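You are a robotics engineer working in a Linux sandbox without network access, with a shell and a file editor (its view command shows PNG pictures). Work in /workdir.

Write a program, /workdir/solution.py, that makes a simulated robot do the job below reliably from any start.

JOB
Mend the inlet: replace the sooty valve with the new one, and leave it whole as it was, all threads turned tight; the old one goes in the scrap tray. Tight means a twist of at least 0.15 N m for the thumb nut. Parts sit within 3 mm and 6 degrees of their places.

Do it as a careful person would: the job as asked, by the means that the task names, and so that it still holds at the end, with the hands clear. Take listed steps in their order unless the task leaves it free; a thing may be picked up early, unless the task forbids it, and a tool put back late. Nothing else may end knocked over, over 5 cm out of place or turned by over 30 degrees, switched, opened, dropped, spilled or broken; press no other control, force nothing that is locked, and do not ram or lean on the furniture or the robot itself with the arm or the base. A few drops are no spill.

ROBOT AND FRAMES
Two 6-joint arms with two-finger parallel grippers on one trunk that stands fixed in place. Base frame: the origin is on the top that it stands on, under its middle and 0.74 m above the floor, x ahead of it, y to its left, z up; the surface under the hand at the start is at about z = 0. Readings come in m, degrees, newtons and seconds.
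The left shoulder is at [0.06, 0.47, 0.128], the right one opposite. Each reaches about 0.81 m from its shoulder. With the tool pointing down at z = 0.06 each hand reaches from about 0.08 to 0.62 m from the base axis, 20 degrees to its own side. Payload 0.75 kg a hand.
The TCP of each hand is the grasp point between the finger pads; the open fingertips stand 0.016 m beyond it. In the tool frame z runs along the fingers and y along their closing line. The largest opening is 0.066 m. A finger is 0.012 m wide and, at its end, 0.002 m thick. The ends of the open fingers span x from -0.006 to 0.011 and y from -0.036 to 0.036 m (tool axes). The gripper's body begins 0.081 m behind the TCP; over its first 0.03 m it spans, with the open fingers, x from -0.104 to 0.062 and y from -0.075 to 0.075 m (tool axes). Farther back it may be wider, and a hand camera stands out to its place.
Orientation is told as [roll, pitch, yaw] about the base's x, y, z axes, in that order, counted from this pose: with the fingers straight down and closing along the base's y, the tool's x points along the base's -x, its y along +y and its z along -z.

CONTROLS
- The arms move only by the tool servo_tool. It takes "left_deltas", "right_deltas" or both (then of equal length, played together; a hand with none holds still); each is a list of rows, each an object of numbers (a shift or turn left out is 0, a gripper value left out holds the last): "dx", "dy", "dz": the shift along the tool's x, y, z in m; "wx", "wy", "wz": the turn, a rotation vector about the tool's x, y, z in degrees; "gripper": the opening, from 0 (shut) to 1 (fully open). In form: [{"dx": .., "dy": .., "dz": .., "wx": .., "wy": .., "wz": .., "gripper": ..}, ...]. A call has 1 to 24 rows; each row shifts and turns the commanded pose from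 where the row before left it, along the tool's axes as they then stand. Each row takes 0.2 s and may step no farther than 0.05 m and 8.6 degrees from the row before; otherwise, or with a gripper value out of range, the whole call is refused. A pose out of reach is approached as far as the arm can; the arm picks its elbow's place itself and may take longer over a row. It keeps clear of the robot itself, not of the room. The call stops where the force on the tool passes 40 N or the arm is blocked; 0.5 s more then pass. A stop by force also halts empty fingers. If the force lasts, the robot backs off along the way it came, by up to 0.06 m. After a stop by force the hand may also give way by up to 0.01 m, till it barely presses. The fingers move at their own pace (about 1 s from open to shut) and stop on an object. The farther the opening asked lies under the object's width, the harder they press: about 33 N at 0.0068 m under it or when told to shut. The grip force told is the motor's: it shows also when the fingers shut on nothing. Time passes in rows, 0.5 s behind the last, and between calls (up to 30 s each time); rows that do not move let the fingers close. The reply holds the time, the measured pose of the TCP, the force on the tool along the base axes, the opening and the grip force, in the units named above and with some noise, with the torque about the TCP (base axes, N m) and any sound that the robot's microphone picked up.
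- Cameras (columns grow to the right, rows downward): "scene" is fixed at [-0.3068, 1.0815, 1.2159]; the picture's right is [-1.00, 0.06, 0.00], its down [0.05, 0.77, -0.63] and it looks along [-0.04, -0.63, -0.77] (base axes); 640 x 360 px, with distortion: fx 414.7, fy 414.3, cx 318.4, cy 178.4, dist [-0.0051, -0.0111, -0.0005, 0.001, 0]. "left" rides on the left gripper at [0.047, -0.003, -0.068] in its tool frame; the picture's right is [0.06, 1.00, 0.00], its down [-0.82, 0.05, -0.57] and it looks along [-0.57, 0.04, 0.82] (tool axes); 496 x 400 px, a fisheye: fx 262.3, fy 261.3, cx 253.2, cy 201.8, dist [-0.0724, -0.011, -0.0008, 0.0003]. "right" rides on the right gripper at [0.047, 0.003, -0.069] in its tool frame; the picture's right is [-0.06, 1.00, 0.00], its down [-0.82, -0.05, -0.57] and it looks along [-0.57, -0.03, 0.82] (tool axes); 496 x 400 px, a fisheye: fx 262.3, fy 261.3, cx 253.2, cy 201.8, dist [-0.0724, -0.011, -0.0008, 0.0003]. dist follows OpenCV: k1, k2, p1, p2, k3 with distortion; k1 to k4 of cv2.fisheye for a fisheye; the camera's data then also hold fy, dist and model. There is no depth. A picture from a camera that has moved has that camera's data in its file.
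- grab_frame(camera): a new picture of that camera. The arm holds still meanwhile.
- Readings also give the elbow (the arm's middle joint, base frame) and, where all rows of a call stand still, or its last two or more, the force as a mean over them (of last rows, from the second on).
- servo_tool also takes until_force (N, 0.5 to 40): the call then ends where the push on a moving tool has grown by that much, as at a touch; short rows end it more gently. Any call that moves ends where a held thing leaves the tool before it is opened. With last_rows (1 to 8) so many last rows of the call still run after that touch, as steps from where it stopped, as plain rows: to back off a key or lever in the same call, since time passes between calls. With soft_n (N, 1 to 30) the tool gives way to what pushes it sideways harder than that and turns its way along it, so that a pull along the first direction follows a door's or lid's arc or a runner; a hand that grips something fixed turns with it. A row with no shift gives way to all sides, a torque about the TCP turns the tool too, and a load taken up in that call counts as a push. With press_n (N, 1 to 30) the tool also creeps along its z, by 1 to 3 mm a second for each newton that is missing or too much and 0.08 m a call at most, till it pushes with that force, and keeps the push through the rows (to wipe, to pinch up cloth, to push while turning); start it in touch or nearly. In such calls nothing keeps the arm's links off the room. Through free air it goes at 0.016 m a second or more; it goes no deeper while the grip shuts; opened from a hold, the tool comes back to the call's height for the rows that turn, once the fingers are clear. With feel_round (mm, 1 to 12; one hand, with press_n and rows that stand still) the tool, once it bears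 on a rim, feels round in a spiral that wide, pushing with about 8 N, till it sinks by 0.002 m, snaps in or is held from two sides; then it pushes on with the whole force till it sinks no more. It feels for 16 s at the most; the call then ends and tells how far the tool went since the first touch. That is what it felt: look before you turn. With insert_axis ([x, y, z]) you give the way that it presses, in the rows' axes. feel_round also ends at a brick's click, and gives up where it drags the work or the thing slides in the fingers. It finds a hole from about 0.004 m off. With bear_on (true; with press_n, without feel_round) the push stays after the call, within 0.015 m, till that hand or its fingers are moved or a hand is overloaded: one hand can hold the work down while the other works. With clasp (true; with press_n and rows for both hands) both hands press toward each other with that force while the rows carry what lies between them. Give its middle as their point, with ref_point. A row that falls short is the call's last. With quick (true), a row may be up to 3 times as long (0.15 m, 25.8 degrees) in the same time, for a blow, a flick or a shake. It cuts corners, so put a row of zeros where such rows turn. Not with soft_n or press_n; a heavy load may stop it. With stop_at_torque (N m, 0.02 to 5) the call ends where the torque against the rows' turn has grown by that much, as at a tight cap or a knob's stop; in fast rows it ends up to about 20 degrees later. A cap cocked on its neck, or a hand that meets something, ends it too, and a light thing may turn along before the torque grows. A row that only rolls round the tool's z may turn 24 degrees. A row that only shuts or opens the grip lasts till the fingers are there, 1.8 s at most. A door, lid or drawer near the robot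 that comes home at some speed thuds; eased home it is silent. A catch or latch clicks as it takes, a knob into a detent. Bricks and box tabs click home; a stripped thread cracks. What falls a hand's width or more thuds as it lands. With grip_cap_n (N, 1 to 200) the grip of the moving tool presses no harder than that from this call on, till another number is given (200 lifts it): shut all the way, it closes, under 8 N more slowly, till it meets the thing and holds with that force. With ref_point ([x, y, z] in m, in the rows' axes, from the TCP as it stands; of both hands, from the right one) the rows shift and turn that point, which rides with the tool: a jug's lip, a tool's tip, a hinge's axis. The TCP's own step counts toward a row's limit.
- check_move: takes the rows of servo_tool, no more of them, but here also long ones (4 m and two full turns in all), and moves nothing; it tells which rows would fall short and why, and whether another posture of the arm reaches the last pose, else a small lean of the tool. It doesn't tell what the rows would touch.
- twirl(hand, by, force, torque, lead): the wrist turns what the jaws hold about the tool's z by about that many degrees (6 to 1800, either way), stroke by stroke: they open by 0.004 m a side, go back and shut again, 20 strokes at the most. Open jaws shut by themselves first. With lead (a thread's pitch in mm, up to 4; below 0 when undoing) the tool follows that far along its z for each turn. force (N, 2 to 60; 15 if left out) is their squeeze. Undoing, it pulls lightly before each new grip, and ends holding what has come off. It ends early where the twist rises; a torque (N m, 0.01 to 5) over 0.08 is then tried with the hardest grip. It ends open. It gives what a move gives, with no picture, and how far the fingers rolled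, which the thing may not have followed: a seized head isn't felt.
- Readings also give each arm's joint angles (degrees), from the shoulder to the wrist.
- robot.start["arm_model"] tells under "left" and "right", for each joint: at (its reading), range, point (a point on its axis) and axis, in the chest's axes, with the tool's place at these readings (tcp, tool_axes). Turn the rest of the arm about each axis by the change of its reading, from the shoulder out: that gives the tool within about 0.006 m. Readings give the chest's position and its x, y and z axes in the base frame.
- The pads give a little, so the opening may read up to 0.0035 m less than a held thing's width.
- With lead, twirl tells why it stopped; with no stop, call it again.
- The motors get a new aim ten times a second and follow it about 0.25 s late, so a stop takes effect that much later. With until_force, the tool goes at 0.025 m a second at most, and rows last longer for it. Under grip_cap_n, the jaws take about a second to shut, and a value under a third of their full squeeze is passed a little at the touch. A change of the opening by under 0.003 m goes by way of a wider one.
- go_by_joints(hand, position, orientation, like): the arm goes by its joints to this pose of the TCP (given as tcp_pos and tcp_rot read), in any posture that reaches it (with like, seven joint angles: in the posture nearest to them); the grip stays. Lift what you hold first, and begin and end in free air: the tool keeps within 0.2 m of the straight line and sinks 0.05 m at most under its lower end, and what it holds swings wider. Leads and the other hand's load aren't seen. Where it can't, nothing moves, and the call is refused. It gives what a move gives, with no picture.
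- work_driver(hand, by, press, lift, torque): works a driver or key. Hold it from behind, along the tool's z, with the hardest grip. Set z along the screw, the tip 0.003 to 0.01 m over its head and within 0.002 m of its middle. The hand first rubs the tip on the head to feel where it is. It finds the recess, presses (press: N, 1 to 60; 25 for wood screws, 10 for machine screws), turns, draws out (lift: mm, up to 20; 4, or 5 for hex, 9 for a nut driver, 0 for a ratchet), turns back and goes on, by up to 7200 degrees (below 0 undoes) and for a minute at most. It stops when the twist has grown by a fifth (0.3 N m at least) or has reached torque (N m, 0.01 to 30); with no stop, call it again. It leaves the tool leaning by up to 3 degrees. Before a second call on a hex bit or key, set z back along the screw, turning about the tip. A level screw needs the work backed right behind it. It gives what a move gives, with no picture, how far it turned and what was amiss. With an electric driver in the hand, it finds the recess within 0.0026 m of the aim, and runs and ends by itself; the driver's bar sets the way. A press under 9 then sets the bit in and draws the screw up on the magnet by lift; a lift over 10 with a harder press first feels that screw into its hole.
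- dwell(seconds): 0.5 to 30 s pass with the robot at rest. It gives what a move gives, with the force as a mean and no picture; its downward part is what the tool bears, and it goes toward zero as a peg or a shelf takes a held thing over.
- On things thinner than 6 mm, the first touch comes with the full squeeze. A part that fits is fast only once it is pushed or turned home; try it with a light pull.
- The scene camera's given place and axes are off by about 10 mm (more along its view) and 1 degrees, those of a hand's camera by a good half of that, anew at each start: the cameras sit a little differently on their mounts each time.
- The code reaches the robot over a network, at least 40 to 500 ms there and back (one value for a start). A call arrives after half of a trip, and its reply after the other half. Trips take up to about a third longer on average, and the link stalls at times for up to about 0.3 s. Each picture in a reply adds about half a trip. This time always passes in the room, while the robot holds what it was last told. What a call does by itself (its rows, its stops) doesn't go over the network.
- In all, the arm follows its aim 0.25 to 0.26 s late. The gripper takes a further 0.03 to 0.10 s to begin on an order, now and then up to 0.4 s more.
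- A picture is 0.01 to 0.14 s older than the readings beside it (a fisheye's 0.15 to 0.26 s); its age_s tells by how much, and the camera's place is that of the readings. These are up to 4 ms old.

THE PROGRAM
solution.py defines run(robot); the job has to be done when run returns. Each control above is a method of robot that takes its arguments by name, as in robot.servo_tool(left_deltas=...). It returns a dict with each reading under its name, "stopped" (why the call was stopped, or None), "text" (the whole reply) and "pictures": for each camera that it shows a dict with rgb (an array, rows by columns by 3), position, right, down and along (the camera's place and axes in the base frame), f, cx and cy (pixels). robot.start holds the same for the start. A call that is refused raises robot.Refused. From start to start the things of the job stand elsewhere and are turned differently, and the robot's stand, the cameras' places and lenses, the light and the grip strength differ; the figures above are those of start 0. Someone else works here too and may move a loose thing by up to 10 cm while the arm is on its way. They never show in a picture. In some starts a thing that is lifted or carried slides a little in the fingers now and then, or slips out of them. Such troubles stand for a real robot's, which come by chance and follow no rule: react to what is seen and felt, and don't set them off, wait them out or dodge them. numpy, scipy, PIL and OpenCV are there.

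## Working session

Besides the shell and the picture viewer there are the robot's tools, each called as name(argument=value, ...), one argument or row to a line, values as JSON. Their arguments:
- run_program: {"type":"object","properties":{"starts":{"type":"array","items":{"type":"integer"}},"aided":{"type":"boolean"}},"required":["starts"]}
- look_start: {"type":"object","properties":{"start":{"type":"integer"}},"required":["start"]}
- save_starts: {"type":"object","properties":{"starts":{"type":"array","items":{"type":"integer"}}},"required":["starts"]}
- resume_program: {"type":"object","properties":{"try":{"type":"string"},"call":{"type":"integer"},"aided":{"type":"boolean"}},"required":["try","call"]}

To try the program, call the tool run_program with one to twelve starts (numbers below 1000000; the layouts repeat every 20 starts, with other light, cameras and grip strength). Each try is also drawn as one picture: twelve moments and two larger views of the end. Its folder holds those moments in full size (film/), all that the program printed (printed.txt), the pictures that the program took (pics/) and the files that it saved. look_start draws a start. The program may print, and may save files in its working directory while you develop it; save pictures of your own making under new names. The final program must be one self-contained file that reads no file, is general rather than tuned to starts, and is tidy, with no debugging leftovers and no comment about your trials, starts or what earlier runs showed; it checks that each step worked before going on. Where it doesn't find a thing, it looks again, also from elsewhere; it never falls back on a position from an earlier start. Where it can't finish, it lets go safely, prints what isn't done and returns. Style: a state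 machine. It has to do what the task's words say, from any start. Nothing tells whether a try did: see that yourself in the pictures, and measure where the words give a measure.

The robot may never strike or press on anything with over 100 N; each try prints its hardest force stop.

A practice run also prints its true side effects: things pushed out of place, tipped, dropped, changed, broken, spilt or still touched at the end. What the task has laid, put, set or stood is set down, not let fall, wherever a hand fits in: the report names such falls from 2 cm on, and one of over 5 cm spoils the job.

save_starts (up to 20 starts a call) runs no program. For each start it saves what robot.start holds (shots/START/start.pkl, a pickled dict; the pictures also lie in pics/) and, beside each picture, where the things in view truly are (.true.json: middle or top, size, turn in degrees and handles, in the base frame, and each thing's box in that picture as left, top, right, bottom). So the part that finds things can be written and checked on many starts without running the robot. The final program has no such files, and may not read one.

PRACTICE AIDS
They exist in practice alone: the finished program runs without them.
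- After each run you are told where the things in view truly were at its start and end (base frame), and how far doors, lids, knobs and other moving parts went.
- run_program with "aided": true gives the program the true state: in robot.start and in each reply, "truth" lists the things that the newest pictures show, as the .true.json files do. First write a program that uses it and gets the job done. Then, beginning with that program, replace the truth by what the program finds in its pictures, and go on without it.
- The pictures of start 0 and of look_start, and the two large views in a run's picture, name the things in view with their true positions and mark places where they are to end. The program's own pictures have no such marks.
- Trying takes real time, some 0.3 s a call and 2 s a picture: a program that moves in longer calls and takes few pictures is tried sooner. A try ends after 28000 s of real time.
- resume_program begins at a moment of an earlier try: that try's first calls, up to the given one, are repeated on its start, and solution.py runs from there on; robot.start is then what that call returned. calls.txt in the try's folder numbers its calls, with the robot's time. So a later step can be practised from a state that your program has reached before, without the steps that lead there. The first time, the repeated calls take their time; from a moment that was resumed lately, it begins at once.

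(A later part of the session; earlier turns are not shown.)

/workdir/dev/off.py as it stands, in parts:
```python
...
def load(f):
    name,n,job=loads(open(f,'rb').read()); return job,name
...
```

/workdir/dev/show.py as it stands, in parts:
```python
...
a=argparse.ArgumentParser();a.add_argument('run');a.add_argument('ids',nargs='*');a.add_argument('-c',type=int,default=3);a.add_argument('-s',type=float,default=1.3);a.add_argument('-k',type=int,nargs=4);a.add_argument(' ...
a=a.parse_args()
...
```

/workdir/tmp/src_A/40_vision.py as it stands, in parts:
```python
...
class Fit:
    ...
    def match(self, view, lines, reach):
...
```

```bash
cd /workdir; grep -v "none at\|  fit" runs/031_start330/notes.txt | awk '/== unscrew/{c++} c>=1' | head -n 75 | cut -c1-140; echo; grep -v "none at\|  fit" runs/031_start327/notes.txt | awk '/DROP/{c++} c>=1' | head -n 16 | cut -c1-160
```

```text
16 == unscrew
16 plan thumb nut left g10 [-0. 38. 117.] to [-210. 200. 0.] cpu 0.7
18 look l 203/223 corr [1.2 -1. 0.6 -0.3 -0.2 0.1] slid [0. 0. 0.] at [2 37 187]
25 look l 172/256 corr [0. 0.1 -0.4 0. 0. 0.] slid [0. 0. 0.] at [0 38 146]
25 fit thumb nut 82/104 moved [0.4 -0.2 0.7 0. 0. 0.] tilt 0
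25 gauge 0.7
27 grip 0.0203 [-0.2 0.1 0.8] 0.04
32 grip 0.0203 [-0.5 0.4 2.] 0.01
37 grip 0.0203 [0.1 0.2 2.3] -0.01
41 look l 176/247 corr [-0.1 0. -0.2 0. 0. 0.1] slid [0.2 0. 0.] at [0 38 153]
41 fit thumb nut 88/99 moved [0.3 -0.1 0.3 -0.1 -0.1 0.] tilt 0
41 gauge 3.5
42 grip 0.0203 [-0.1 0.2 1.9] 0.04
46 grip 0.0203 [0.4 0.1 1.6] 0.04
50 grip 0.0203 [-0.3 0.5 0.3] 0.01
54 look l 176/245 corr [0. 0. 0. 0. 0. 0.1] slid [0.1 -0.1 0.] at [0 37 154]
54 fit thumb nut 89/100 moved [0.3 -0.1 0.1 -0.1 -0.1 0.] tilt 0
54 gauge 6.1
55 grip 0.0203 [0.3 -0.1 -0.2] -0.02
61 grip 0.0203 [0.8 -0.3 -0.3] -0.02
63 pull [-0.3 0.6 5.2] 0.0203 0.01
65 look l 140/159 corr [-0.1 0.1 0.2 0. 0. -0.1] slid [-0.5 0.2 0.1] at [-1 38 175]
65 fit thumb nut 69/91 moved [-0.2 0.2 -0.9 -0.9 0.3 0.4] tilt 1
65 fit thumb nut 73/93 moved [-0.2 0.1 -0.7 -0.8 0.3 0.5] tilt 1
65 hold 0.0203 [-1.3 0. 0.5 -0.4 0.8 -0.5]
68 look l 16/21 corr [0. 0. 0. 0. 0. 0.] slid [0. 0. 0.] at [-209 200 52]
68 fit thumb nut 76/91 moved [-1.2 1.7 -3. 1.4 1.2 0.3] tilt 1
68 hold 0.0203 [-0.1 -0.1 3.4 0. 2.6 -0.7]
72 set down thumb nut [1.4 -2.3 1.5 -0.8 -0.3 -0.1]
75 look l 27/32 corr [-0.9 -0.1 -0.8 0.2 0. -0.6] slid [-0.1 0. -0.4] at [-212 203 73]
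75 fit thumb nut 66/67 moved [-1.8 1.9 -1.1 1.7 0.3 -0.5] tilt 1
75 lies thumb nut [-0.3 -0.4 0.2 0.8 0. -0.7]
75 == unscrew
75 plan thumb nut right g2 [-1. -38. 117.] to [-165. -120. 0.] cpu 0.5
78 look r 185/225 corr [3.8 -1.3 -1.3 0. 0. -0.5] slid [0. -0.1 0.2] at [4 -41 181]
83 look r 202/247 corr [0.3 -0.1 0.3 0. 0. -0.1] slid [-0.1 0. 0.] at [0 -38 145]
83 fit thumb nut 66/97 moved [0. 0.2 0. 0.3 0. 0.] tilt 0
83 gauge -0.0
87 grip 0.0203 [-0.1 -0.7 1.] 0.0
91 grip 0.0203 [0.1 -0.4 0.3] 0.0
95 grip 0.0192 [0.2 -0.6 -0.4] 0.03
99 look r 202/247 corr [0.1 0. -0.1 0. 0. 0.] slid [-0.1 -0.1 0.] at [-1 -38 148]
99 fit thumb nut 62/97 moved [0.1 0.2 0.1 0.2 -0.1 0.] tilt 0
99 gauge 2.6
100 grip 0.0187 [0.1 -0.1 -2.2] 0.05
105 grip 0.0203 [0. -0.1 1.6] 0.03
111 grip 0.019 [0.4 -0.3 -0.9] 0.01
115 look r 200/238 corr [0. 0. 0.1 0. 0. 0.] slid [0. 0. 0.] at [-1 -38 155]
115 fit thumb nut 59/93 moved [0.2 0.1 -0.2 0.3 -0.2 0.] tilt 0
115 gauge 4.9
116 grip 0.0203 [0. 0.3 1.8] 0.02
121 grip 0.019 [0.2 0.6 -0.6] -0.01
125 grip 0.019 [0. 0.4 -1.1] -0.03
127 pull [-1. -0.6 6.2] 0.0 -0.01
129 look r 6/168 42/191 143/198 corr [-0.3 -0.4 0. -0.1 0.1 0.] slid [13.6 9.9 3.1] at [-5 -42 172]
129 hold 0.0 [-3.7 0. -2. 0. -0.9 0.]
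129 TROUBLE the thumb nut has slipped
129 == recover
134 == survey
136 look r 130/168 corr [-0.3 0.2 0.1 0. 0. 0.] slid [0. -0.1 0.] at [4 -82 233]
138 look r 95/119 corr [0. -0.3 0. -0.1 0. -0.1] slid [-0.1 -0.4 -0.1] at [8 -60 199]
141 look l 154/181 corr [0.5 0.3 1.2 -0.2 -0.1 0.] slid [0. -0.1 0.] at [23 70 236]
143 look l 122/144 corr [0. 0. 0. 0. 0.1 0.1] slid [-0.1 0.1 0.] at [9 68 197]
143 == search
146 look r 116/135 corr [-1.5 0.2 0.8 0. 0. 0.2] slid [0. 0. 0.] at [-61 -139 225]
146 fit thumb nut 31/32 moved [0.1 -0.5 -0.1 -0.7 0.9 0.1] tilt 1
146 fit thumb nut 30/32 moved [1.2 1.1 4.5 -1.2 1.2 -0.1] tilt 2
146 fit thumb nut 32/33 moved [-0.2 -0.9 -1.1 -0.5 0.8 0.] tilt 1
146 fit thumb nut 31/32 moved [-0.4 0. -3.9 -11. 6.1 1.2] tilt 1
146 fit thumb nut 32/33 moved [1. -0.1 4. 0.8 -5.7 -2.1] tilt 3
146 fit thumb nut 32/32 moved [-2.2 -5.9 4.1 2.8 -11.8 0.1] tilt 3
146 fit thumb nut 32/33 moved [-1.2 -0.7 -1.1 3.6 2.3 -2.5] tilt 2
146 fit thumb nut 32/34 moved [1.1 1.3 -1.9 -1.5 5.9 -1.3] tilt 2
146 fit thumb nut 25/29 moved [-2.6 2.4 -2. -3.6 6.1 4.] tilt 9
146 fit thumb nut 33/34 moved [-2.1 2.2 -5.8 -4.4 9.7 1.3] tilt 2

243 DROP manifold [-11. -2. 143.]
245 TROUBLE dropped the manifold
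245 == recover
250 == survey
252 look r 78/193 78/193 78/193 corr [0. 0. 0. 0. 0. 0.] slid [0. 0. 0.] at [11 -62 235]
252 look r 78/193 78/193 78/193 corr [0. 0. 0. 0. 0. 0.] slid [0. 0. 0.] at [11 -62 235]
252 TROUBLE the housing is not seen
252 == recover
256 == survey
258 look r 76/191 77/191 76/191 corr [0. 0. 0. 0. 0. 0.] slid [0. 0. 0.] at [11 -63 234]
258 look r 76/191 76/191 76/191 corr [0. 0. 0. 0. 0. 0.] slid [0. 0. 0.] at [11 -63 234]
258 TROUBLE the housing is not seen
258 == recover
262 == survey
264 look r 79/193 79/193 78/193 corr [0. 0. 0. 0. 0. 0.] slid [0. 0. 0.] at [10 -61 235]
264 look r 78/193 79/193 79/193 corr [0. 0. 0. 0. 0. 0.] slid [0. 0. 0.] at [10 -61 235]
```

```bash
cd /workdir; python3 - <<'EOF'
import pickle,numpy as np
L=pickle.load(open('runs/031_start330/log.pkl','rb'))
for n,name,k,c in L['calls']:
    if 113<=n<=129:
        rows=k.get('right_deltas',[])
        tr={t['name']+str(round(t['centre'][1],2)):t['centre'] for t in c.get('truth',[]) if t['name'] in('thumb nut','inlet housing') and 'centre' in t}
        print(n,name[:5],len(rows),c.get('right_tcp_pos'),c.get('right_force'),c.get('right_moment'),c.get('right_grip_width'),c.get('right_grasp_force'),c.get('stopped'),tr if name[0]=='g' else '', [l for l in c['text'].split('\n') if 'sound' in l.lower() or 'heard' in l.lower()])
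EOF
python3 dev/show.py 031_start330 115 129 -c 2 -s 1.2 -m 1 -o tmp/a.png; python3 dev/show.py 031_start327 252 -c 1 -s 1.2 -m 1 -o tmp/b.png; python3 - <<'EOF'
import cv2,numpy as np
cv2.imwrite('/workdir/tmp/m.png',np.hstack([cv2.imread('/workdir/tmp/a.png'),cv2.imread('/workdir/tmp/b.png')]))
EOF
grep -h "gauge\|pull" runs/029*/notes.txt runs/031*/notes.txt | awk '/gauge/{g=$3; n=$1} /pull/{gsub(/[\[\]]/,""); printf "g%s+%d:%s ", g, $1-n, $5}'
```

```text
113 servo 3 [0.3608, -0.0157, 0.1516] [-1.3, -2.4, -1.2] [-0.05, 0.01, -0.05] 0.0299 0.0 None  []
114 servo 16 [0.3609, -0.0157, 0.1539] [-1.8, -2.5, -0.2] [-0.04, 0.08, 0.06] 0.0299 0.1 None  []
115 grab_ 0 None None None None None None {'thumb nut0.22': [0.15, 0.217, 0.018], 'thumb nut-0.02': [0.36, -0.018, 0.14], 'inlet housing0.02': [0.36, 0.02, 0.07]} []
116 servo 3 [0.3611, -0.0157, 0.154] [-3.9, -5.8, 0.4] [0.15, -0.08, 0.02] 0.0203 32.9 None  []
117 servo 16 [0.3615, -0.016, 0.1546] [-2.3, -3.4, 0.3] [0.01, 0.06, 0.0] 0.0203 32.4 None  []
118 servo 3 [0.3615, -0.0158, 0.1549] [-4.7, -7.8, -2.7] [0.13, -0.04, 0.0] 0.0302 0.0 None  []
119 servo 16 [0.3618, -0.0151, 0.1513] [-1.3, -1.7, -1.5] [0.12, -0.14, -0.01] 0.0302 0.0 None  []
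120 servo 3 [0.3614, -0.0154, 0.153] [3.8, 6.4, 2.4] [-0.16, 0.07, 0.0] 0.0302 0.0 None  []
121 servo 3 [0.3612, -0.0154, 0.1525] [1.0, -0.1, 0.2] [-0.01, -0.06, -0.01] 0.019 33.0 None  []
122 servo 16 [0.3616, -0.0158, 0.1562] [-3.6, -4.7, -1.9] [0.07, 0.0, 0.0] 0.019 32.8 None  []
123 servo 3 [0.3616, -0.0158, 0.1561] [-0.2, -0.4, 0.5] [-0.02, 0.03, -0.03] 0.0299 0.0 None  []
124 servo 16 [0.3616, -0.0159, 0.1533] [-2.8, -4.6, -2.0] [0.03, -0.04, -0.02] 0.0299 0.1 None  []
125 servo 3 [0.3611, -0.0156, 0.1528] [2.3, 3.3, 1.0] [-0.17, 0.01, -0.03] 0.019 33.1 None  []
126 servo 16 [0.3586, -0.0189, 0.1528] [-3.3, -6.1, -2.6] [0.1, -0.07, 0.01] 0.0 25.7 stopped in row 8 (right hand): the held thing left the tool; the commanded pose is now the measured one  []
127 servo 6 [0.3575, -0.0195, 0.159] [-4.8, -8.1, -3.3] [0.12, -0.09, -0.01] 0.0 26.0 None  []
128 servo 7 [0.3569, -0.0192, 0.1716] [-2.5, -2.4, -1.6] [0.09, -0.12, 0.02] 0.0 25.5 None  []
129 grab_ 0 None None None None None None {'thumb nut0.22': [0.15, 0.217, 0.018], 'thumb nut-0.01': [0.376, -0.007, 0.141], 'inlet housing0.03': [0.374, 0.031, 0.07]} []
g5.6+8:3.7 g4.8+11:4.3 g4.9+15:2. g6.8+5:2.3 g6.8+11:3.5 g4.6+11:4.1 g-0.9+36:3.7 g5.5+8:4.9 g4.8+11:3.9 g4.8+156:4.9 g5.1+12:4.6 g4.9+11:4.9 g4.9+12:6.2 g5.3+9:2.1 g5.3+15:3.6 g5.5+7:1.9 g5.5+13:2.1 g7.0+4:3.6 g5.2+15:5.8 g5.2+182:4.8 g5.7+7:4.2 g4.6+13:4. g0.8+37:8.1 g5.6+7:4.6 g4.5+12:4.4 g6.1+9:4.6 g5.2+16:6.2 g5.2+170:7.8 g5.5+7:3.6 g4.8+13:3.8 g4.8+210:4. g5.4+7:2. g5.4+13:3.5 g4.9+13:3.8 g4.9+12:4.5 g4.5+11:2.9 g5.6+9:4.5 g5.2+11:3.4 g5.2+169:5.1 g5.7+8:4.9 g5.4+7:4.1 g-0.5+26:4.9 g5.6+7:2.5 g5.6+14:3. g5.3+7:7.7 g5.4+7:4. g4.7+13:4.6 g5.6+9:3.3 g5.3+10:2.6 g5.3+150:3.8 g5.3+171:3.2 g6.1+9:5.2 g4.9+12:6.2 g5.3+11:2.4 g5.3+17:1.6 g6.9+4:2. g6.9+11:3.4 g5.2+12:4.1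 g5.8+7:4.3 g5.3+7:4.1 g5.5+8:3.4 g5.4+7:3.8 g5.3+7:4.8 g5.2+12:3.4 g5.4+8:2.5 g5.4+14:3. g4.9+11:4.3 g5.5+8:5.6 g5.2+11:3.8 
```

View /workdir/tmp/m.png

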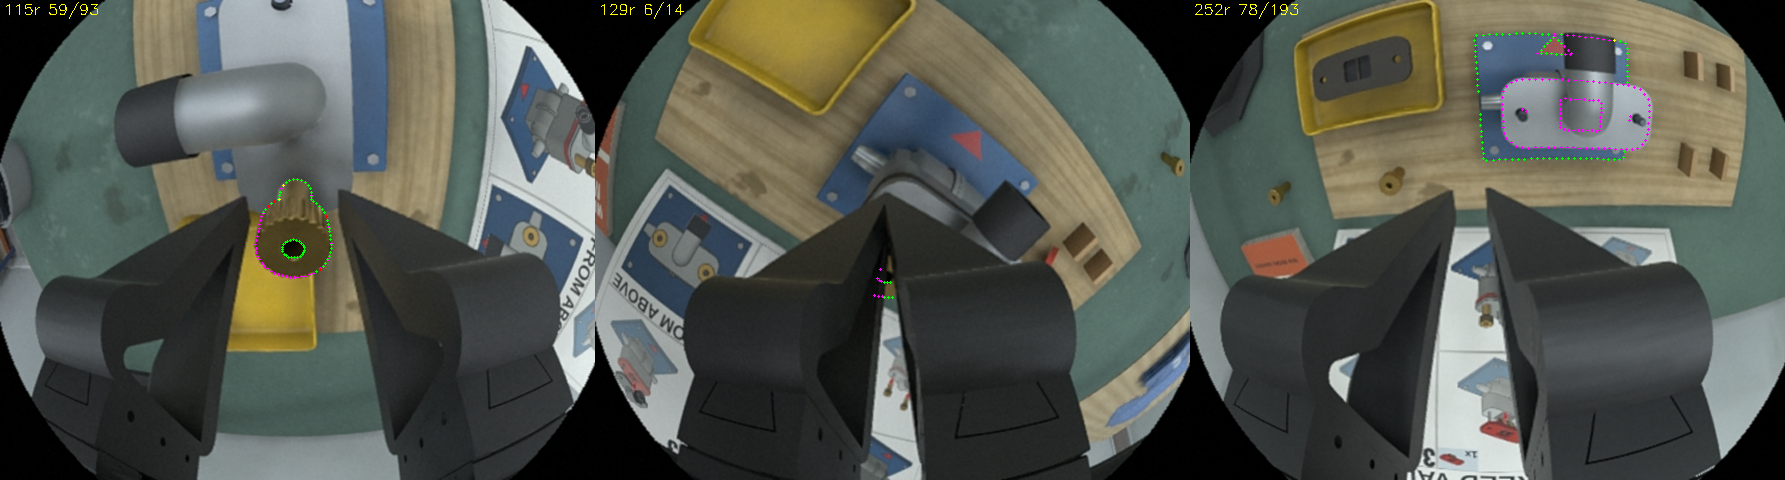

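```bash
cd /workdir; python3 - <<'EOF'
import glob,re,os,numpy as np
R=[]
for d in sorted(glob.glob('runs/02[1-9]*')+glob.glob('runs/031*')):
    if not os.path.exists(d+'/notes.txt'): continue
    st=''
    for l in open(d+'/notes.txt'):
        if ' == ' in l: st=l.split()[-1]
        m=re.match(r'(\d+) grip (\S+) \[(\S+) (\S+) (\S+)\]',l)
        if m: R.append((d[5:],st,*map(float,m.groups())))
A=np.array([r[2:] for r in R]); runs=np.array([r[0] for r in R]); st=np.array([r[1] for r in R])
print(len(A),'grips',len(set(runs)),'runs')
for s in ('unscrew','tighten'):
  print(s)
  for lo,hi in [(-9,-2.5),(-2.5,-1.5),(-1.5,-.5),(-.5,.5),(.5,1.5),(1.5,2.5),(2.5,9)]:
    m=(A[:,4]>=lo)&(A[:,4]<hi)&(st==s)
    if m.any(): print('  dz',lo,hi,m.sum(),'narrow %.2f'%(A[m,1]<.0195).mean(),np.percentile(A[m,1]*1000,[0,5,50,95,100]).round(1))
print(np.histogram(A[:,1]*1000,np.arange(17.5,22,.25)))
o=[(round((A[runs==r,1]<.0195).mean(),2),r) for r in set(runs)]; print(sorted(o)[::-1][:14],sum(x[0]==0 for x in o))
EOF
grep -h "TROUBLE" runs/02[1-9]*/notes.txt runs/031*/notes.txt | sed 's/^[0-9]* TROUBLE //; s/stopped in row [0-9]*//' | cut -c1-70 | sort | uniq -c | sort -rn | head -n 30
```

```text
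1985 grips 71 runs
unscrew
  dz -9 -2.5 4 narrow 1.00 [18.2 18.3 18.7 19.  19. ]
  dz -2.5 -1.5 132 narrow 0.99 [18.4 18.4 19.  19.2 20.3]
  dz -1.5 -0.5 396 narrow 0.90 [18.6 18.7 19.  20.3 20.6]
  dz -0.5 0.5 331 narrow 0.20 [18.7 19.  20.3 20.5 20.6]
  dz 0.5 1.5 234 narrow 0.00 [20.1 20.1 20.3 20.5 20.7]
  dz 1.5 2.5 108 narrow 0.00 [20.1 20.1 20.3 20.5 20.7]
  dz 2.5 9 2 narrow 0.00 [20.3 20.3 20.4 20.5 20.5]
tighten
  dz -9 -2.5 5 narrow 1.00 [18.4 18.4 18.4 18.6 18.6]
  dz -2.5 -1.5 31 narrow 0.97 [18.3 18.4 18.8 19.1 19.6]
  dz -1.5 -0.5 177 narrow 0.85 [18.6 18.7 19.  20.4 20.5]
  dz -0.5 0.5 243 narrow 0.12 [18.8 18.9 20.3 20.5 20.8]
  dz 0.5 1.5 243 narrow 0.01 [18.9 20.1 20.3 20.5 20.8]
  dz 1.5 2.5 76 narrow 0.00 [20.1 20.1 20.3 20.6 20.7]
  dz 2.5 9 3 narrow 0.00 [20.3 20.3 20.5 20.6 20.6]
(array([  0,   0,   1,  13,  92, 224, 406,  37,  15,   1, 239, 771, 181,
         5,   0,   0,   0]), array([17.5 , 17.75, 18.  , 18.25, 18.5 , 18.75, 19.  , 19.25, 19.5 ,
       19.75, 20.  , 20.25, 20.5 , 20.75, 21.  , 21.25, 21.5 , 21.75]))
[(np.float64(0.94), np.str_('023_start58')), (np.float64(0.83), np.str_('024_start72')), (np.float64(0.82), np.str_('024_start76')), (np.float64(0.82), np.str_('021_start20')), (np.float64(0.79), np.str_('029_start222')), (np.float64(0.76), np.str_('021_start19')), (np.float64(0.72), np.str_('024_start71')), (np.float64(0.72), np.str_('023_start57')), (np.float64(0.71), np.str_('029_start278')), (np.float64(0.69), np.str_('021_start17')), (np.float64(0.67), np.str_('021_start26')), (np.float64(0.59), np.str_('031_start327')), (np.float64(0.57), np.str_('031_start336')), (np.float64(0.53), np.str_('031_start331'))] 0
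     27 dropped the thumb nut
     24 dropped the new valve
     20 dropped the manifold
     18 the housing is not seen
      7 the left arm was stopped:  (left hand): the force on the tool passed i
      7 dropped the sooty valve
      6 there is no place for the manifold
      6 no hand reaches the thumb nut
      6 no hand can get at the manifold as it lies
      5 there is no place for the thumb nut
      5 the manifold is not where it was
      4 the right arm was stopped:  (right hand): the force on the tool passed
      4 the fingers did not close on the manifold as they should
      3 the right arm was stopped:  (right hand): the held thing left the tool
      3 the manifold is not seen in the other hand
      3 the left arm was stopped:  (left hand): the held thing left the tool; 
      2 the thumb nut is not where it was
      2 the thumb nut is not seen in the other hand
      2 the thumb nut has slipped
      2 the scrap tray is not where it was
      2 the right arm finds no clear way
      2 the new valve is not where it was
      1 the right arm was stopped:  (left hand): the held thing left the tool;
      1 the new valve does not go over the studs
      1 the manifold is not seen where it was set down
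      1 the left arm finds no clear way
      1 the fingers did not close on the thumb nut as they should
      1 a thumb nut sits askew in the fingers
```

```bash
cd /workdir; ls; ls tmp | head -50; wc -l src/*.py; diff -rq src tmp/src_A; cp solution.py tmp/dev_last.py; cp tmp/final_A.py solution.py
```

```text
build.py
dev
pics
runs
shots
solution.py
src
start0
tmp
65_sweep.py
70_sweep.py
a.png
a.txt
b.png
b.txt
cal3.pkl
col.npy
dropruns.txt
final_A.py
fing.pkl
h0.png
h1.png
h2.png
h3.png
holds
m.png
m2.png
mancase_024_start68_161.pkl
mancase_024_start68_164.pkl
mancase_024_start68_170.pkl
mancase_024_start68_172.pkl
mancase_024_start68_174.pkl
mancase_024_start68_176.pkl
mancase_024_start68_179.pkl
mancase_024_start68_186.pkl
mancase_024_start68_188.pkl
mancase_024_start68_191.pkl
mancase_024_start68_193.pkl
mancase_024_start68_196.pkl
mancase_024_start68_198.pkl
mancase_024_start68_200.pkl
mancase_024_start68_205.pkl
mancase_024_start68_215.pkl
mancase_024_start68_217.pkl
mancase_024_start68_232.pkl
mancase_024_start68_234.pkl
mancase_024_start68_238.pkl
mancase_024_start68_242.pkl
mancase_024_start68_244.pkl
mancase_024_start68_250.pkl
mancase_024_start68_254.pkl
mancase_024_start68_257.pkl
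mancase_024_start68_260.pkl
mancase_024_start68_262.pkl
mancase_024_start68_265.pkl
mancase_024_start68_268.pkl
mancase_024_start68_270.pkl
mancase_024_start68_277.pkl
mancase_024_start68_279.pkl
   125 src/10_geometry.py
   117 src/20_shapes.py
   188 src/30_parts.py
   209 src/40_vision.py
    60 src/45_search.py
   295 src/50_arm.py
   335 src/60_bench.py
   162 src/65_plans.py
   208 src/70_hands.py
   119 src/75_nuts.py
   216 src/80_job.py
  2034 total
Files src/60_bench.py and tmp/src_A/60_bench.py differ
Files src/70_hands.py and tmp/src_A/70_hands.py differ
```

```bash
cd /workdir; cat src/75_nuts.py
```

```text
# ------------------------------------------------------------------ turning the nuts

SWING = 150             # the wrist rolls from this many degrees on one side to as many on the other
STROKE = PITCH * SWING / 180
TIGHT = 0.24            # N m: the 0.15 asked for, the wrist's own friction and a margin


class Fitter(Hands):
    """Turning a nut that stands on a stud, stroke by stroke."""

    def height(self, nut):
        return nut.offset[2, 3] - NUT_SEATS[0][2, 3]

    def gauge(self, arm, nut):
        """Measures how high a nut stands on its stud."""
        fit = self.fit_part(arm, self.look(arm), nut, nut.place, spread((0.0004, 0.0004, 0.003), 0.5), 8)
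        if fit.good < 20 or fit.share < 0.45:
            nut.lose()
            raise Trouble("a thumb nut is not seen on its stud")
        nut.offset = raised(nut.offset, (fit.place - nut.place)[2, 3])
        note('gauge', round(1000 * self.height(nut), 1))

    def on_stud(self, arm, nut, grasp):
        """The nut's pose on its stud, turned like the hand."""
        like = arm.pose @ inverse(grasp.T)
        return shift(nut.place[:3, 3]) @ aligning(like[:3, 2], Z) @ pose(like[:3, :3])

    def regrip(self, arm, nut, grasp, roll, gauge, force=30):
        """Lets go of the nut, rolls the wrist back and grips it anew."""
        arm.grip(0.03)
        if not arm.roll(roll):
            raise Trouble(f"the {arm.name} hand cannot turn freely")
        self.housing.unsettle(0.0003)
        if gauge:
            self.gauge(arm, nut)
        arm.settle(self.on_stud(arm, nut, grasp) @ grasp.T, 0.0012)
        arm.grip(0, force)
        note('grip', arm.width, mm(gap(arm.pose, self.on_stud(arm, nut, grasp) @ grasp.T))[:3], arm.twist)
        if abs(arm.width - grasp.width + 0.001) > 0.004:
            raise Trouble("the fingers missed a thumb nut")

    def comes_off(self, arm, nut, grasp):
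        """Pulls lightly at the gripped nut: takes it if it comes, and eases off if it holds."""
        before, place = arm.pose, self.on_stud(arm, nut, grasp)
        self.move(arm, arm.line(raised(before, 0.005), 0.003), touching=True)
        self.housing.unsettle(0.001)
        note('pull', mm(gap(arm.pose, before))[:3], arm.width, arm.twist)
        if (arm.pose - before)[2, 3] < 0.0025:
            arm.servo(arm.rows_to(arm.joints(before)))
            return False
        nut.put(arm, arm.pose @ inverse(before) @ place)
        self.hold(arm, nut, grasp)
        return True

    def take_off(self, nut):
        [(arm, grasp, _)], place = self.approach(nut, self.parking(nut), 0.02)
        for stroke in range(16):
            self.regrip(arm, nut, grasp, SWING, gauge=stroke % 3 == 0)
            arm.roll(-SWING)
            nut.offset = raised(nut.offset, STROKE)
            if (self.height(nut) > THREAD + STROKE / 2 or stroke > 8) and self.comes_off(arm, nut, grasp):
                self.lift(arm, 0.015)
                return self.set_down(arm, place)
        raise Trouble("a thumb nut does not come off")

    def turn_on(self, arm):
        """One stroke clockwise; False if the nut came to a stop."""
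        return all(arm.roll(to, 8, stop_at_torque=0.12) for to in (0, SWING)) and arm.twist < 0.12

    def put_on(self, nut):
        """Puts a nut on a free stud and turns it, and lets go only when its thread has caught."""
        arm, place = self.fetch(nut, [(0, self.housing.pose @ seat) for seat in self.seats(nut)], 0.018, seating=True)
        seat = min(self.seats(nut), key=lambda seat: distance(self.housing.pose @ seat, place)[0])
        for _ in range(3):
            seat = min((seat @ turn(Z, yaw) for yaw in range(0, 360, 5)),
                       key=lambda T: abs(np.degrees(arm.joints(self.tool_for(nut, self.housing.pose @ T))[5]) + SWING))
            self.put_over_studs(arm, seat)
            if np.linalg.norm(nut.offset[:2, 3]) > 0.0025 or angle(nut.offset[:3, 2], -Z) > 5:
                raise Trouble("a thumb nut sits askew in the fingers")
            self.turn_on(arm)
            self.check_hold(arm)
            nut.put(self.housing, self.housing.pose @ raised(seat, nut.place[2, 3] - seat[2, 3]))
            note('true', self.height(nut))
            if self.height(nut) < THREAD + STROKE or not self.comes_off(arm, nut, nut.grasp):
                return self.withdraw(arm, 0.03)
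            self.lift(arm, 0.012)
        raise Trouble("a thumb nut does not catch its thread")

    def wring(self, arm):
        """Turns a seated nut on, a little at a time, till the twist is enough in the mean of three readings."""
        twists = [0.0] * 3
        while np.mean(twists[-3:]) < TIGHT and len(twists) < 17 and arm.aim[5] < JOINT_HIGH[5]:
            arm.roll(np.degrees(arm.aim[5]) + 3)
            twists.append(arm.twist)
            note('wring', np.degrees([arm.aim[5], arm.q[5]]).round(1), arm.twist, arm.width)
        return np.mean(twists[-3:]) >= TIGHT

    def run_down(self, nut):
        """Turns a nut down its stud and tight."""
        [(arm, grasp, _)], _ = self.approach(nut, [(0, nut.place)], 0)
        stops = 0
        for stroke in range(14):
            self.regrip(arm, nut, grasp, -SWING + 17 * stops, gauge=stroke % 3 == 0 or stops, force=30 + 5 * stops)
            self.move(arm, arm.line(raised(arm.pose, -0.002), 0.003), touching=True)
            before, free = arm.q[5], self.turn_on(arm)
            nut.offset = raised(nut.offset, PITCH * (before - arm.q[5]) / (2 * np.pi))
            if free:
                continue
            stops += 1
            if self.height(nut) < 0.002 and self.wring(arm):
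                arm.roll(np.degrees(arm.q[5]))
                self.withdraw(arm, 0.03)
                self.housing.unsettle(0.001)
                self.gauge(arm, nut)
                return self.height(nut) < 0.0015
            if stops == 4:
                break
        self.withdraw(arm, 0.03)
        return False
```

```bash
cd /workdir; cat src/60_bench.py
```

```text
# ------------------------------------------------------------------ seeing and moving on the bench

class Trouble(Exception):
    """A step did not work."""


def least(option):
    return option[0]


class Bench:
    """What is known of the bench and the parts, and how the arms look at it and move over it."""

    def __init__(self, robot):
        self.belief, self.chance = Belief(), np.random.default_rng(0)
        self.housing = Housing(self.belief)
        self.arms = [Arm(robot, name, self.belief) for name in ("left", "right")]
        valve_lies = [turned(-Z, Y, roll) for roll in (0, 25, 51, 80, 110, 145, 180)] + [(0, 0.59, -0.81)]
        manifold_lies = [-Z, -X, (0.38, 0, 0.92), (0.75, 0, 0.66)] + [
            (x, side * y, z) for side in (1, -1) for x, y, z in ((-0.68, 0.73, 0), (0.12, 0.5, 0.86))]
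        self.old = Part("sooty valve", SOOTY_VALVE, "soot", VALVE_GRASPS, 2, valve_lies)
        self.new = Part("new valve", NEW_VALVE, "red", VALVE_GRASPS, 2, valve_lies, flips=(X,))
        self.manifold = Part("manifold", MANIFOLD, "grey", MANIFOLD_GRASPS, 1, manifold_lies, flips=(X, Y, Z))
        self.nuts = [Part("thumb nut", NUT, "brass", NUT_GRASPS, 12, [-Z, Z, (0.98, 0, -0.2), X]) for _ in NUT_SEATS]
        self.tray = Part("scrap tray", SCRAP_TRAY, "yellow", [], 2, [-Z], spread(0.005, (0.7, 0.7, 5)))
        self.parts = [self.old, self.manifold, *self.nuts, self.tray, self.new]
        for part, seat in zip(self.parts, [VALVE_SEAT, MANIFOLD_SEAT, *NUT_SEATS]):
            part.put(self.housing, seat)
        self.tray.offset, self.new.offset = shift(-0.05, -0.175, 0), shift(-0.03, 0.17, 0)

    def seated(self, part):
        return part.carrier is self.housing and not part.lost

    def placed(self, but=()):
        return [(part.shape, part.place) for part in self.parts if part not in but and not part.lost]

    def in_tray(self, p):
        return not self.tray.lost and bool((abs(apply(inverse(self.tray.place), p)[:2]) < TRAY).all())

    def ground(self, p):
        """The height of what a loose thing at p lies on."""
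        off_housing = abs(apply(inverse(self.housing.pose), p)[:2])
        if p[2] > PORT_TOP and self.seated(self.manifold) and (off_housing < FLANGE.max(0) + 0.005).all():
            return NUT_SEATS[0][2, 3]
        if self.in_tray(p):
            return self.tray.place[2, 3] + TRAY_FLOOR
        return PLATE_TOP if (off_housing < PLATE).all() else BOARD_TOP if (abs(p[:2]) < BOARD).all() else 0.0

    # ---- seeing

    def blockers(self, arm, but):
        """What may hide something from the arm's camera."""
        other = self.arms[arm is self.arms[0]]
        return hand_shapes(arm.pose, arm.width)[1:] + hand_shapes(other.pose, other.width) + self.placed(but)

    def look(self, arm, view=None, but=None):
        """Takes a picture and corrects the belief by what it shows of the housing and the parts seated on it."""
        view, back = view or arm.picture(), inverse(self.housing.pose)

        def housing(x):
            return inverse(arm.calibration.camera(arm.q, x)) @ self.housing.at(x)

        seated = [part for part in self.parts if self.seated(part) and part is not but]
        lines = visible([(HOUSING, np.eye(4))] + [(part.shape, part.offset) for part in seated],
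                        [(shape, back @ T) for shape, T in self.blockers(arm, seated)])
        floor = around(0.1 * Z, spread(0.00025, 0.12))
        prior, doubt = housing(self.belief.x), self.belief.doubt(housing) + 9 * floor
        best = None
        for slid in (0, 0.004, 0.012):
            wider = doubt + np.diag([slid, slid, 0, 0, 0, 9 * slid]) ** 2
            metres = np.sqrt(np.diag(around(-0.1 * Z, wider))[:3].max())
            fit = Fit(view, lines, prior, wider, np.clip(800 * metres / np.linalg.norm(apply(prior, 0.12 * Z)), 6, 30))
            if not best or (fit.share > 0.55 and fit.score > best[0].score + 8):
                best = fit, slid
            if fit.sought < 60 or (fit.share > 0.55 and fit.surprise < 16):
                break
        fit, slid = best
        view.anchored = fit.good > 9 + 0.42 * fit.sought
        if view.anchored:
            self.housing.unsettle(slid)
            self.belief.learn(housing, fit, floor)
        return view

    def sight(self, arm, view, tool):
        """How many edge points of the housing a loaded hand would see from a pose, counted across their worst direction."""
        camera = tool @ arm.calibration.seat(self.belief.x)
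        blockers = hand_shapes(tool, arm.width)[1:] + [(arm.load.shape, tool @ arm.load.offset)]
        normals = np.vstack([out[view.covers(view.pixels(apply(inverse(camera), points))), :2]
                             for points, _, out, *_ in visible([(HOUSING, self.housing.pose)], blockers)(camera[:3, 3])])
        return np.linalg.eigvalsh(normals.T @ normals)[0]

    def find_housing(self, arm, first):
        """Finds the housing in a picture from above, wherever it stands."""
        view = arm.picture()
        if first or not self.look(arm, view).anchored:
            x, y = self.housing.pose[:2, 3]
            score, T = find_plate(view, arm.camera, (x - 0.13, x + 0.13), (y - 0.13, y + 0.13), range(-32, 33, 4))
            if score > 0.4 and first:
                arm.calibration.bench = arm.calibration.bench @ T
            elif score > 0.4:
                self.belief.x[self.housing.slide] = six(T)[[0, 1, 5]]
                self.housing.unsettle(0.005)
            if not self.look(arm, view).anchored:
                raise Trouble("the housing is not seen")

    def fit_part(self, arm, view, part, T, doubt, reach, start=np.eye(4)):
        """Fits a part, expected at T, to a picture; start is the first guess of how far it is off.

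        A sound fit bears out what was expected; only a plain one is trusted without that, as all flanges look alike.
        The new valve's petals tell its two sides apart.
        """
        others = [(shape, inverse(T @ start) @ place) for shape, place in [(HOUSING, self.housing.pose)] + self.blockers(arm, [part])]
        prior = inverse(arm.camera) @ T
        lines = visible([(part.shape, np.eye(4))], others, 0.013 if part in self.nuts else 0.02)
        fit = Fit(view, lines, prior, doubt, reach, prior @ start)
        fit.place, fit.sound = arm.camera @ fit.T, fit.good >= 20 and fit.share > 0.55
        if fit.sound and part is self.new:
            fit.sound = petals(view, fit.T @ part.flips[0]) < petals(view, fit.T) + 0.025
        on_pipe = ((abs(fit.misses) < 1) & (fit.points[:, 2] > 2 * MANIFOLD_THICK)).sum()
        fit.plain = fit.sound and fit.good >= 40 and (on_pipe >= 15 or part is not self.manifold)
        fit.merit = fit.sound * fit.score * fit.share
        return fit

    def open_table(self, arm, view, part):
        """The pixels that show the table, without the hands and whatever may be taken for the part."""
        eye, pixels = arm.camera[:3, 3], view.grid(2)
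        rays = view.rays(pixels) @ arm.camera[:3, :3].T
        spots = eye + rays * (eye[2] - BOARD_TOP) / np.maximum(-rays[..., 2:], 0.01)
        free = view.covers(pixels) & (spots[..., 0] > TABLE_EDGE) & (spots[..., 0] < 0.2) & (abs(spots[..., 1]) < 0.6)
        drab = part.colour in ("grey", "soot")
        screens = [(STAND.lumps, arm.base, 0.012 * drab), (SURROUNDINGS.lumps, np.eye(4), 0), (LEAFLET.lumps, np.eye(4), 0.016 * drab)]
        screens += [(shape.lumps, T, 0.0005) for shape, T in self.blockers(arm, [other for other in self.parts if other is not arm.load])]
        screens += [([lump for lump in shape.lumps if lump.colour in ALIKE[part.colour]], T, 0.002)
                    for shape, T in [(POSTS, np.eye(4)), (HOUSING, self.housing.pose)] + self.placed([part])]
        for lumps, T, margin in screens:
            for lump in lumps:
                free[free] = ~lump.hides(apply(inverse(T), eye), apply(inverse(T), spots[free]), margin)
        return free.repeat(2, 0).repeat(2, 1).astype(np.uint8)

    def sightings(self, arm, view, part):
        """For each patch in a picture that could be the part, the fits that would explain it."""
        seen = self.open_table(arm, view, part)
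        found = [[self.fit_part(arm, view, part, T, part.doubt * 4, 10)
                  for overlap, T in guesses(view, arm.camera, part, blob, seen, self.ground)[:8] if overlap > 0.38]
                 for blob in blobs(view, part.colour, seen)]
        found = [max(fits, key=lambda fit: (fit.merit, fit.score)) for fits in found if fits]
        return sorted(found, key=lambda fit: -fit.score * fit.share)

    def locate(self, arm, view, part, plainly=False):
        """Finds a part that lies on the bench, where it was or anywhere else in the picture.

        The view keeps, as hints, the spots where something like the part was seen.
        """
        fit = self.fit_part(arm, view, part, part.place, part.doubt, 26 if part is self.tray else 14)
        if not fit.sound or fit.share < 0.75 or part.lost:
            fits = self.sightings(arm, view, part)
            view.hints = [apply(found.place, part.skin.mean(0)) for found in fits if found.share > 0.25]
            for found in [found for found in fits if found.good >= 20][:1]:
                fits += [self.fit_part(arm, view, part, found.place @ flip, part.doubt, 6) for flip in part.flips]
            fit = max([fit] + fits, key=lambda found: found.merit * (1.3 if found is fit and not part.lost else 1))
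        if fit.merit <= 0 or plainly and not fit.plain:
            return False
        self.learn_height(arm, part, fit)
        part.put(Table, part.nearest_twin(arm.camera @ fit.T, part.place))
        return True

    def learn_height(self, arm, part, fit):
        """Corrects the belief of the hand's height by a part that rests on the ground."""
        afloat = min(p[2] - self.ground(p) for p in apply(fit.place, part.shape.corners))
        if abs(afloat) < 0.006 and part is not self.tray:
            rested, level = raised(fit.place, -afloat), adjoint(pose(fit.place[:3, :3].T))
            self.belief.learn(lambda x: inverse(arm.calibration.camera(arm.q, x)) @ rested, fit,
                              level @ spread((0.05, 0.05, 0.0008), 30) @ level.T)

    def seats(self, part):
        """The seats on the housing that are open to a part."""
        if part in self.nuts:
            taken = [nut.offset for nut in self.nuts if nut is not part and self.seated(nut)]
            return [seat for seat in NUT_SEATS if self.seated(self.manifold) and all(distance(seat, T)[0] > STUD_Y for T in taken)]
        filled = any(self.seated(valve) for valve in (self.old, self.new) if valve is not part)
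        return [MANIFOLD_SEAT] * filled if part is self.manifold else [VALVE_SEAT] * (not filled and part is not self.tray)

    def find_on_housing(self, arm, view, part):
        """Finds a part on its seat, or hanging on the studs above it, or leaning on them."""
        def starts():
            yield [raised(seat, THREAD * (part in self.nuts)) for seat in seats], part.doubt / 4
            tilts = [turn(axis, a) for axis, a in ((X, 0), (X, 14), (X, -14), (Y, 18), (Y, -18))]
            yield [raised(seat, height) @ tilt for seat in seats for height in (0, 0.008, 0.016, 0.024) for tilt in tilts], part.doubt / 4
            back = inverse(arm.camera) @ self.housing.pose
            strays = self.chance.normal(size=(2000, 6)) * (0.012, 0.008, 0.007, 0.15, 0.6, 0.25)
            poses = likeliest(view, part, [back @ moved(raised(seat, 0.016), x) for seat in seats for x in strays], 16)
            yield [inverse(back) @ T for T in poses], part.doubt * 4

        seats, fits = self.seats(part), []
        for poses, doubt in starts():
            fits += [self.fit_part(arm, view, part, self.housing.pose @ T, doubt, 10) for T in poses]
            fit = max((found for found in fits if found.plain), key=lambda found: found.score, default=None)
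            if fit and fit.share >= 0.75:
                break
        if not fit:
            return False
        seat = min(seats, key=lambda seat: distance(self.housing.pose @ seat, fit.place)[0])
        away = inverse(self.housing.pose @ seat) @ fit.place
        if np.linalg.norm(away[:2, 3]) < 0.0025 and angle(away[:3, 2], Z) < 4 and away[2, 3] < (0.009 if part in self.nuts else 0.0025):
            part.put(self.housing, self.housing.pose @ raised(seat, away[2, 3] * (part in self.nuts)))
        else:
            part.put(Table, fit.place)
        return True

    def measure_play(self, arm, part):
        """Measures where a seated flange lies within the play that the studs leave it."""
        fit = self.fit_part(arm, self.look(arm, but=part), part, part.place, spread((0.0012, 0.0012, 0.0005), (0.2, 0.2, 1)), 8)
        if fit.sound:
            part.offset = part.offset @ nudge(six(inverse(part.place) @ fit.place) * (1, 1, 0, 0, 0, 1))

    def measure_hold(self, arm, view):
        """Measures how the held part sits in the fingers, between which it may have slid or swung."""
        part = arm.load
        pinch = inverse(part.offset) @ shift(apply(part.offset, part.grasp.contact))

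        def attempt(metres, degrees, start=np.eye(4), reach=12):
            doubt = adjoint(pinch) @ spread(metres, degrees) @ adjoint(pinch).T
            return self.fit_part(arm, view, part, part.place, doubt, reach, pinch @ start @ inverse(pinch))

        best = max((attempt((0.002, 0.0006, 0.003), (1.5, 6, 1.5), reach=reach) for reach in (12, 3)), key=lambda fit: fit.score)
        if not best.sound or best.share < 0.68 or best.surprise > 12:
            slides = [(0, 0, 0.003), (0, 0, 0.01), (0, 0, -0.005), (0.007, 0, 0.003), (-0.007, 0, 0.003)]
            for swung, slide in itertools.product((0, -18, 18, -40, 40), slides):
                fit = attempt((0.005, 0.0008, 0.008), (2, 15, 2), shift(slide) @ turn(Y, swung))
                if fit.sound and fit.score > best.score + 4 * best.sound:
                    best = fit
                if best.sound and best.share > 0.8:
                    break
        if best.sound:
            part.put(arm, best.place)
        return best.sound

    # ---- moving

    def obstacles(self, arm, but=(), hands=True):
        """Shapes with the motions that take the bench's points into their frames."""
        other = self.arms[arm is self.arms[0]]
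        things = [(shape, np.eye(4)) for shape in (GROUND, POSTS, SURROUNDINGS)] + [(HOUSING, self.housing.pose), (STAND, arm.base)]
        behind = min(LEAFLET.clearance(apply(part.place, part.skin), 0) for part in self.parts if not part.lost)
        things += [(LEAFLET, shift(-1.2 * behind, 0, 0))] + self.placed([arm.load, *but])
        things += hand_shapes(other.pose, other.width) if hands else []
        return [(shape, inverse(T)) for shape, T in things]

    def room(self, obstacles, tool, opening, load=None):
        """The least distance from the obstacles that the hand, and what it holds, has at a pose."""
        points = [HAND_SKIN] + [apply(F, FINGER_SKIN) for F in finger_poses(opening)]
        points = apply(tool, np.vstack(points + ([apply(load.offset, load.skin)] if load else [])))
        return min(shape.clearance(apply(back, points), 0.02) for shape, back in obstacles)

    def reachable(self, arm, T):
        """T, drawn toward the shoulder if it is out of reach."""
        inward = unit((apply(arm.base, arm.linkage.shoulder) - T[:3, 3]) * (1, 1, 0))
        for back in np.arange(0, 0.15, 0.004):
            q = arm.joints(shift(back * inward) @ T)
            if q[2] > JOINT_LOW[2] + np.radians(3) and q[4] < JOINT_HIGH[4] - np.radians(0.5):
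                return shift(back * inward) @ T
        return T

    def route(self, arm, goal, opening):
        """The readings along a clear way to goal, or None; a short and low one if there is any."""
        obstacles, width = self.obstacles(arm), max(arm.width, opening or 0)
        ends = [(T[:2, 3], self.room(obstacles, T, width, arm.load)) for T in (arm.pose, goal)]

        def clear(q):
            T = arm.tool(q)
            need = min([0.012] + [room - 0.001 + 0.2 * np.linalg.norm(T[:2, 3] - end) for end, room in ends])
            return arm.allows(q, -2) and T[2, 2] < 0.3 and T[2, 3] < 0.4 and self.room(obstacles, T, width, arm.load) > need

        return self.hop(arm, goal, clear) or self.detour(arm, goal, clear)

    def hop(self, arm, goal, clear):
        """The shortest way that goes up, across with a bend at most, and down."""
        ends, ways, shafts = [arm.pose, goal], [], {}
        for height in [0] * int(np.linalg.norm((goal - arm.pose)[:2, 3]) < 0.08) + [0.09, 0.13, 0.17, 0.2, 0.23, 0.27]:
            a, b = (self.reachable(arm, raised(T, height - T[2, 3])) if T[2, 3] < height - 0.003 else T for T in ends)
            middle = arm.tool((arm.joints(a) + arm.joints(b)) / 2)
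            bends = [[shift(*aside, 0) @ T] for T in (a, middle, b) for r in (0.05, 0.11) for aside in ring(r, n=8) if height]
            for stops in ([a, *bend, b] for bend in [[]] + bends):
                length = np.linalg.norm(np.diff([T[:3, 3] for T in (ends[0], *stops, goal)], axis=0), axis=1).sum()
                ways.append((length + 0.2 * height + 0.08 * len(stops), height, stops))
        for _, height, stops in sorted(ways, key=least):
            if height not in shafts:
                up = arm.line(stops[0]) if stops[0] is not ends[0] else []
                down = arm.line(goal, start=stops[-1]) if stops[-1] is not goal else []
                shafts[height] = up, down, all(map(clear, up + down))
            up, down, free = shafts[height]
            if free and all(clear(arm.joints(T)) for T in stops[1:-1]):
                across = [q for a, b in zip(stops, stops[1:]) for q in arm.swing(arm.joints(a), arm.joints(b))]
                if all(map(clear, across[1::3] + across[2::3] + across[::3])):
                    return up + across + down
        return None

    def detour(self, arm, goal, clear):
        """A winding way, found by growing trees of postures from both ends till they meet."""
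        ends = [arm.q, arm.joints(goal)]
        trees = [[[q]] for q in ends]
        for k in range(1500 * bool(clear(ends[1]))):
            aim = ends[k % 2] + self.chance.normal(size=6) * self.chance.uniform(0.1, 0.7)
            for tree in trees[::(-1) ** k]:
                near = min(tree, key=lambda way: abs(way[-1] - aim).sum())
                run = arm.swing(near[-1], aim)
                free = list(itertools.takewhile(clear, run))
                aim = aim if len(free) == len(run) else ([near[-1]] + free)[len(free) * 2 // 3]
                tree.append(near + [aim])
            if trees[0][-1][-1] is trees[1][-1][-1]:
                stops, path = trees[0][-1] + trees[1][-1][::-1], []
                while len(stops) > 1:
                    far = next((i for i in range(len(stops) - 1, 1, -1) if all(map(clear, arm.swing(stops[0], stops[i])))), 1)
                    path, stops = path + arm.swing(stops[0], stops[far]), stops[far:]
                return path
        return None

    def move(self, arm, path, **options):
        if not arm.follow(path, **options):
            raise Trouble(f"the {arm.name} arm was stopped: {arm.stopped}")

    def travel(self, arm, goal, opening=None):
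        path = self.route(arm, goal, opening)
        if not path:
            raise Trouble(f"the {arm.name} arm finds no clear way")
        self.move(arm, path, opening=opening)

    def home(self, arm):
        return arm.base @ downward((0.3, 0.46 * arm.side, 0.29))

    def take_turn(self, arm):
        """Sends the other arm out of the way."""
        for other in self.arms:
            if other is not arm and distance(other.pose, self.home(other))[0] > 0.05:
                self.travel(other, self.home(other))
```

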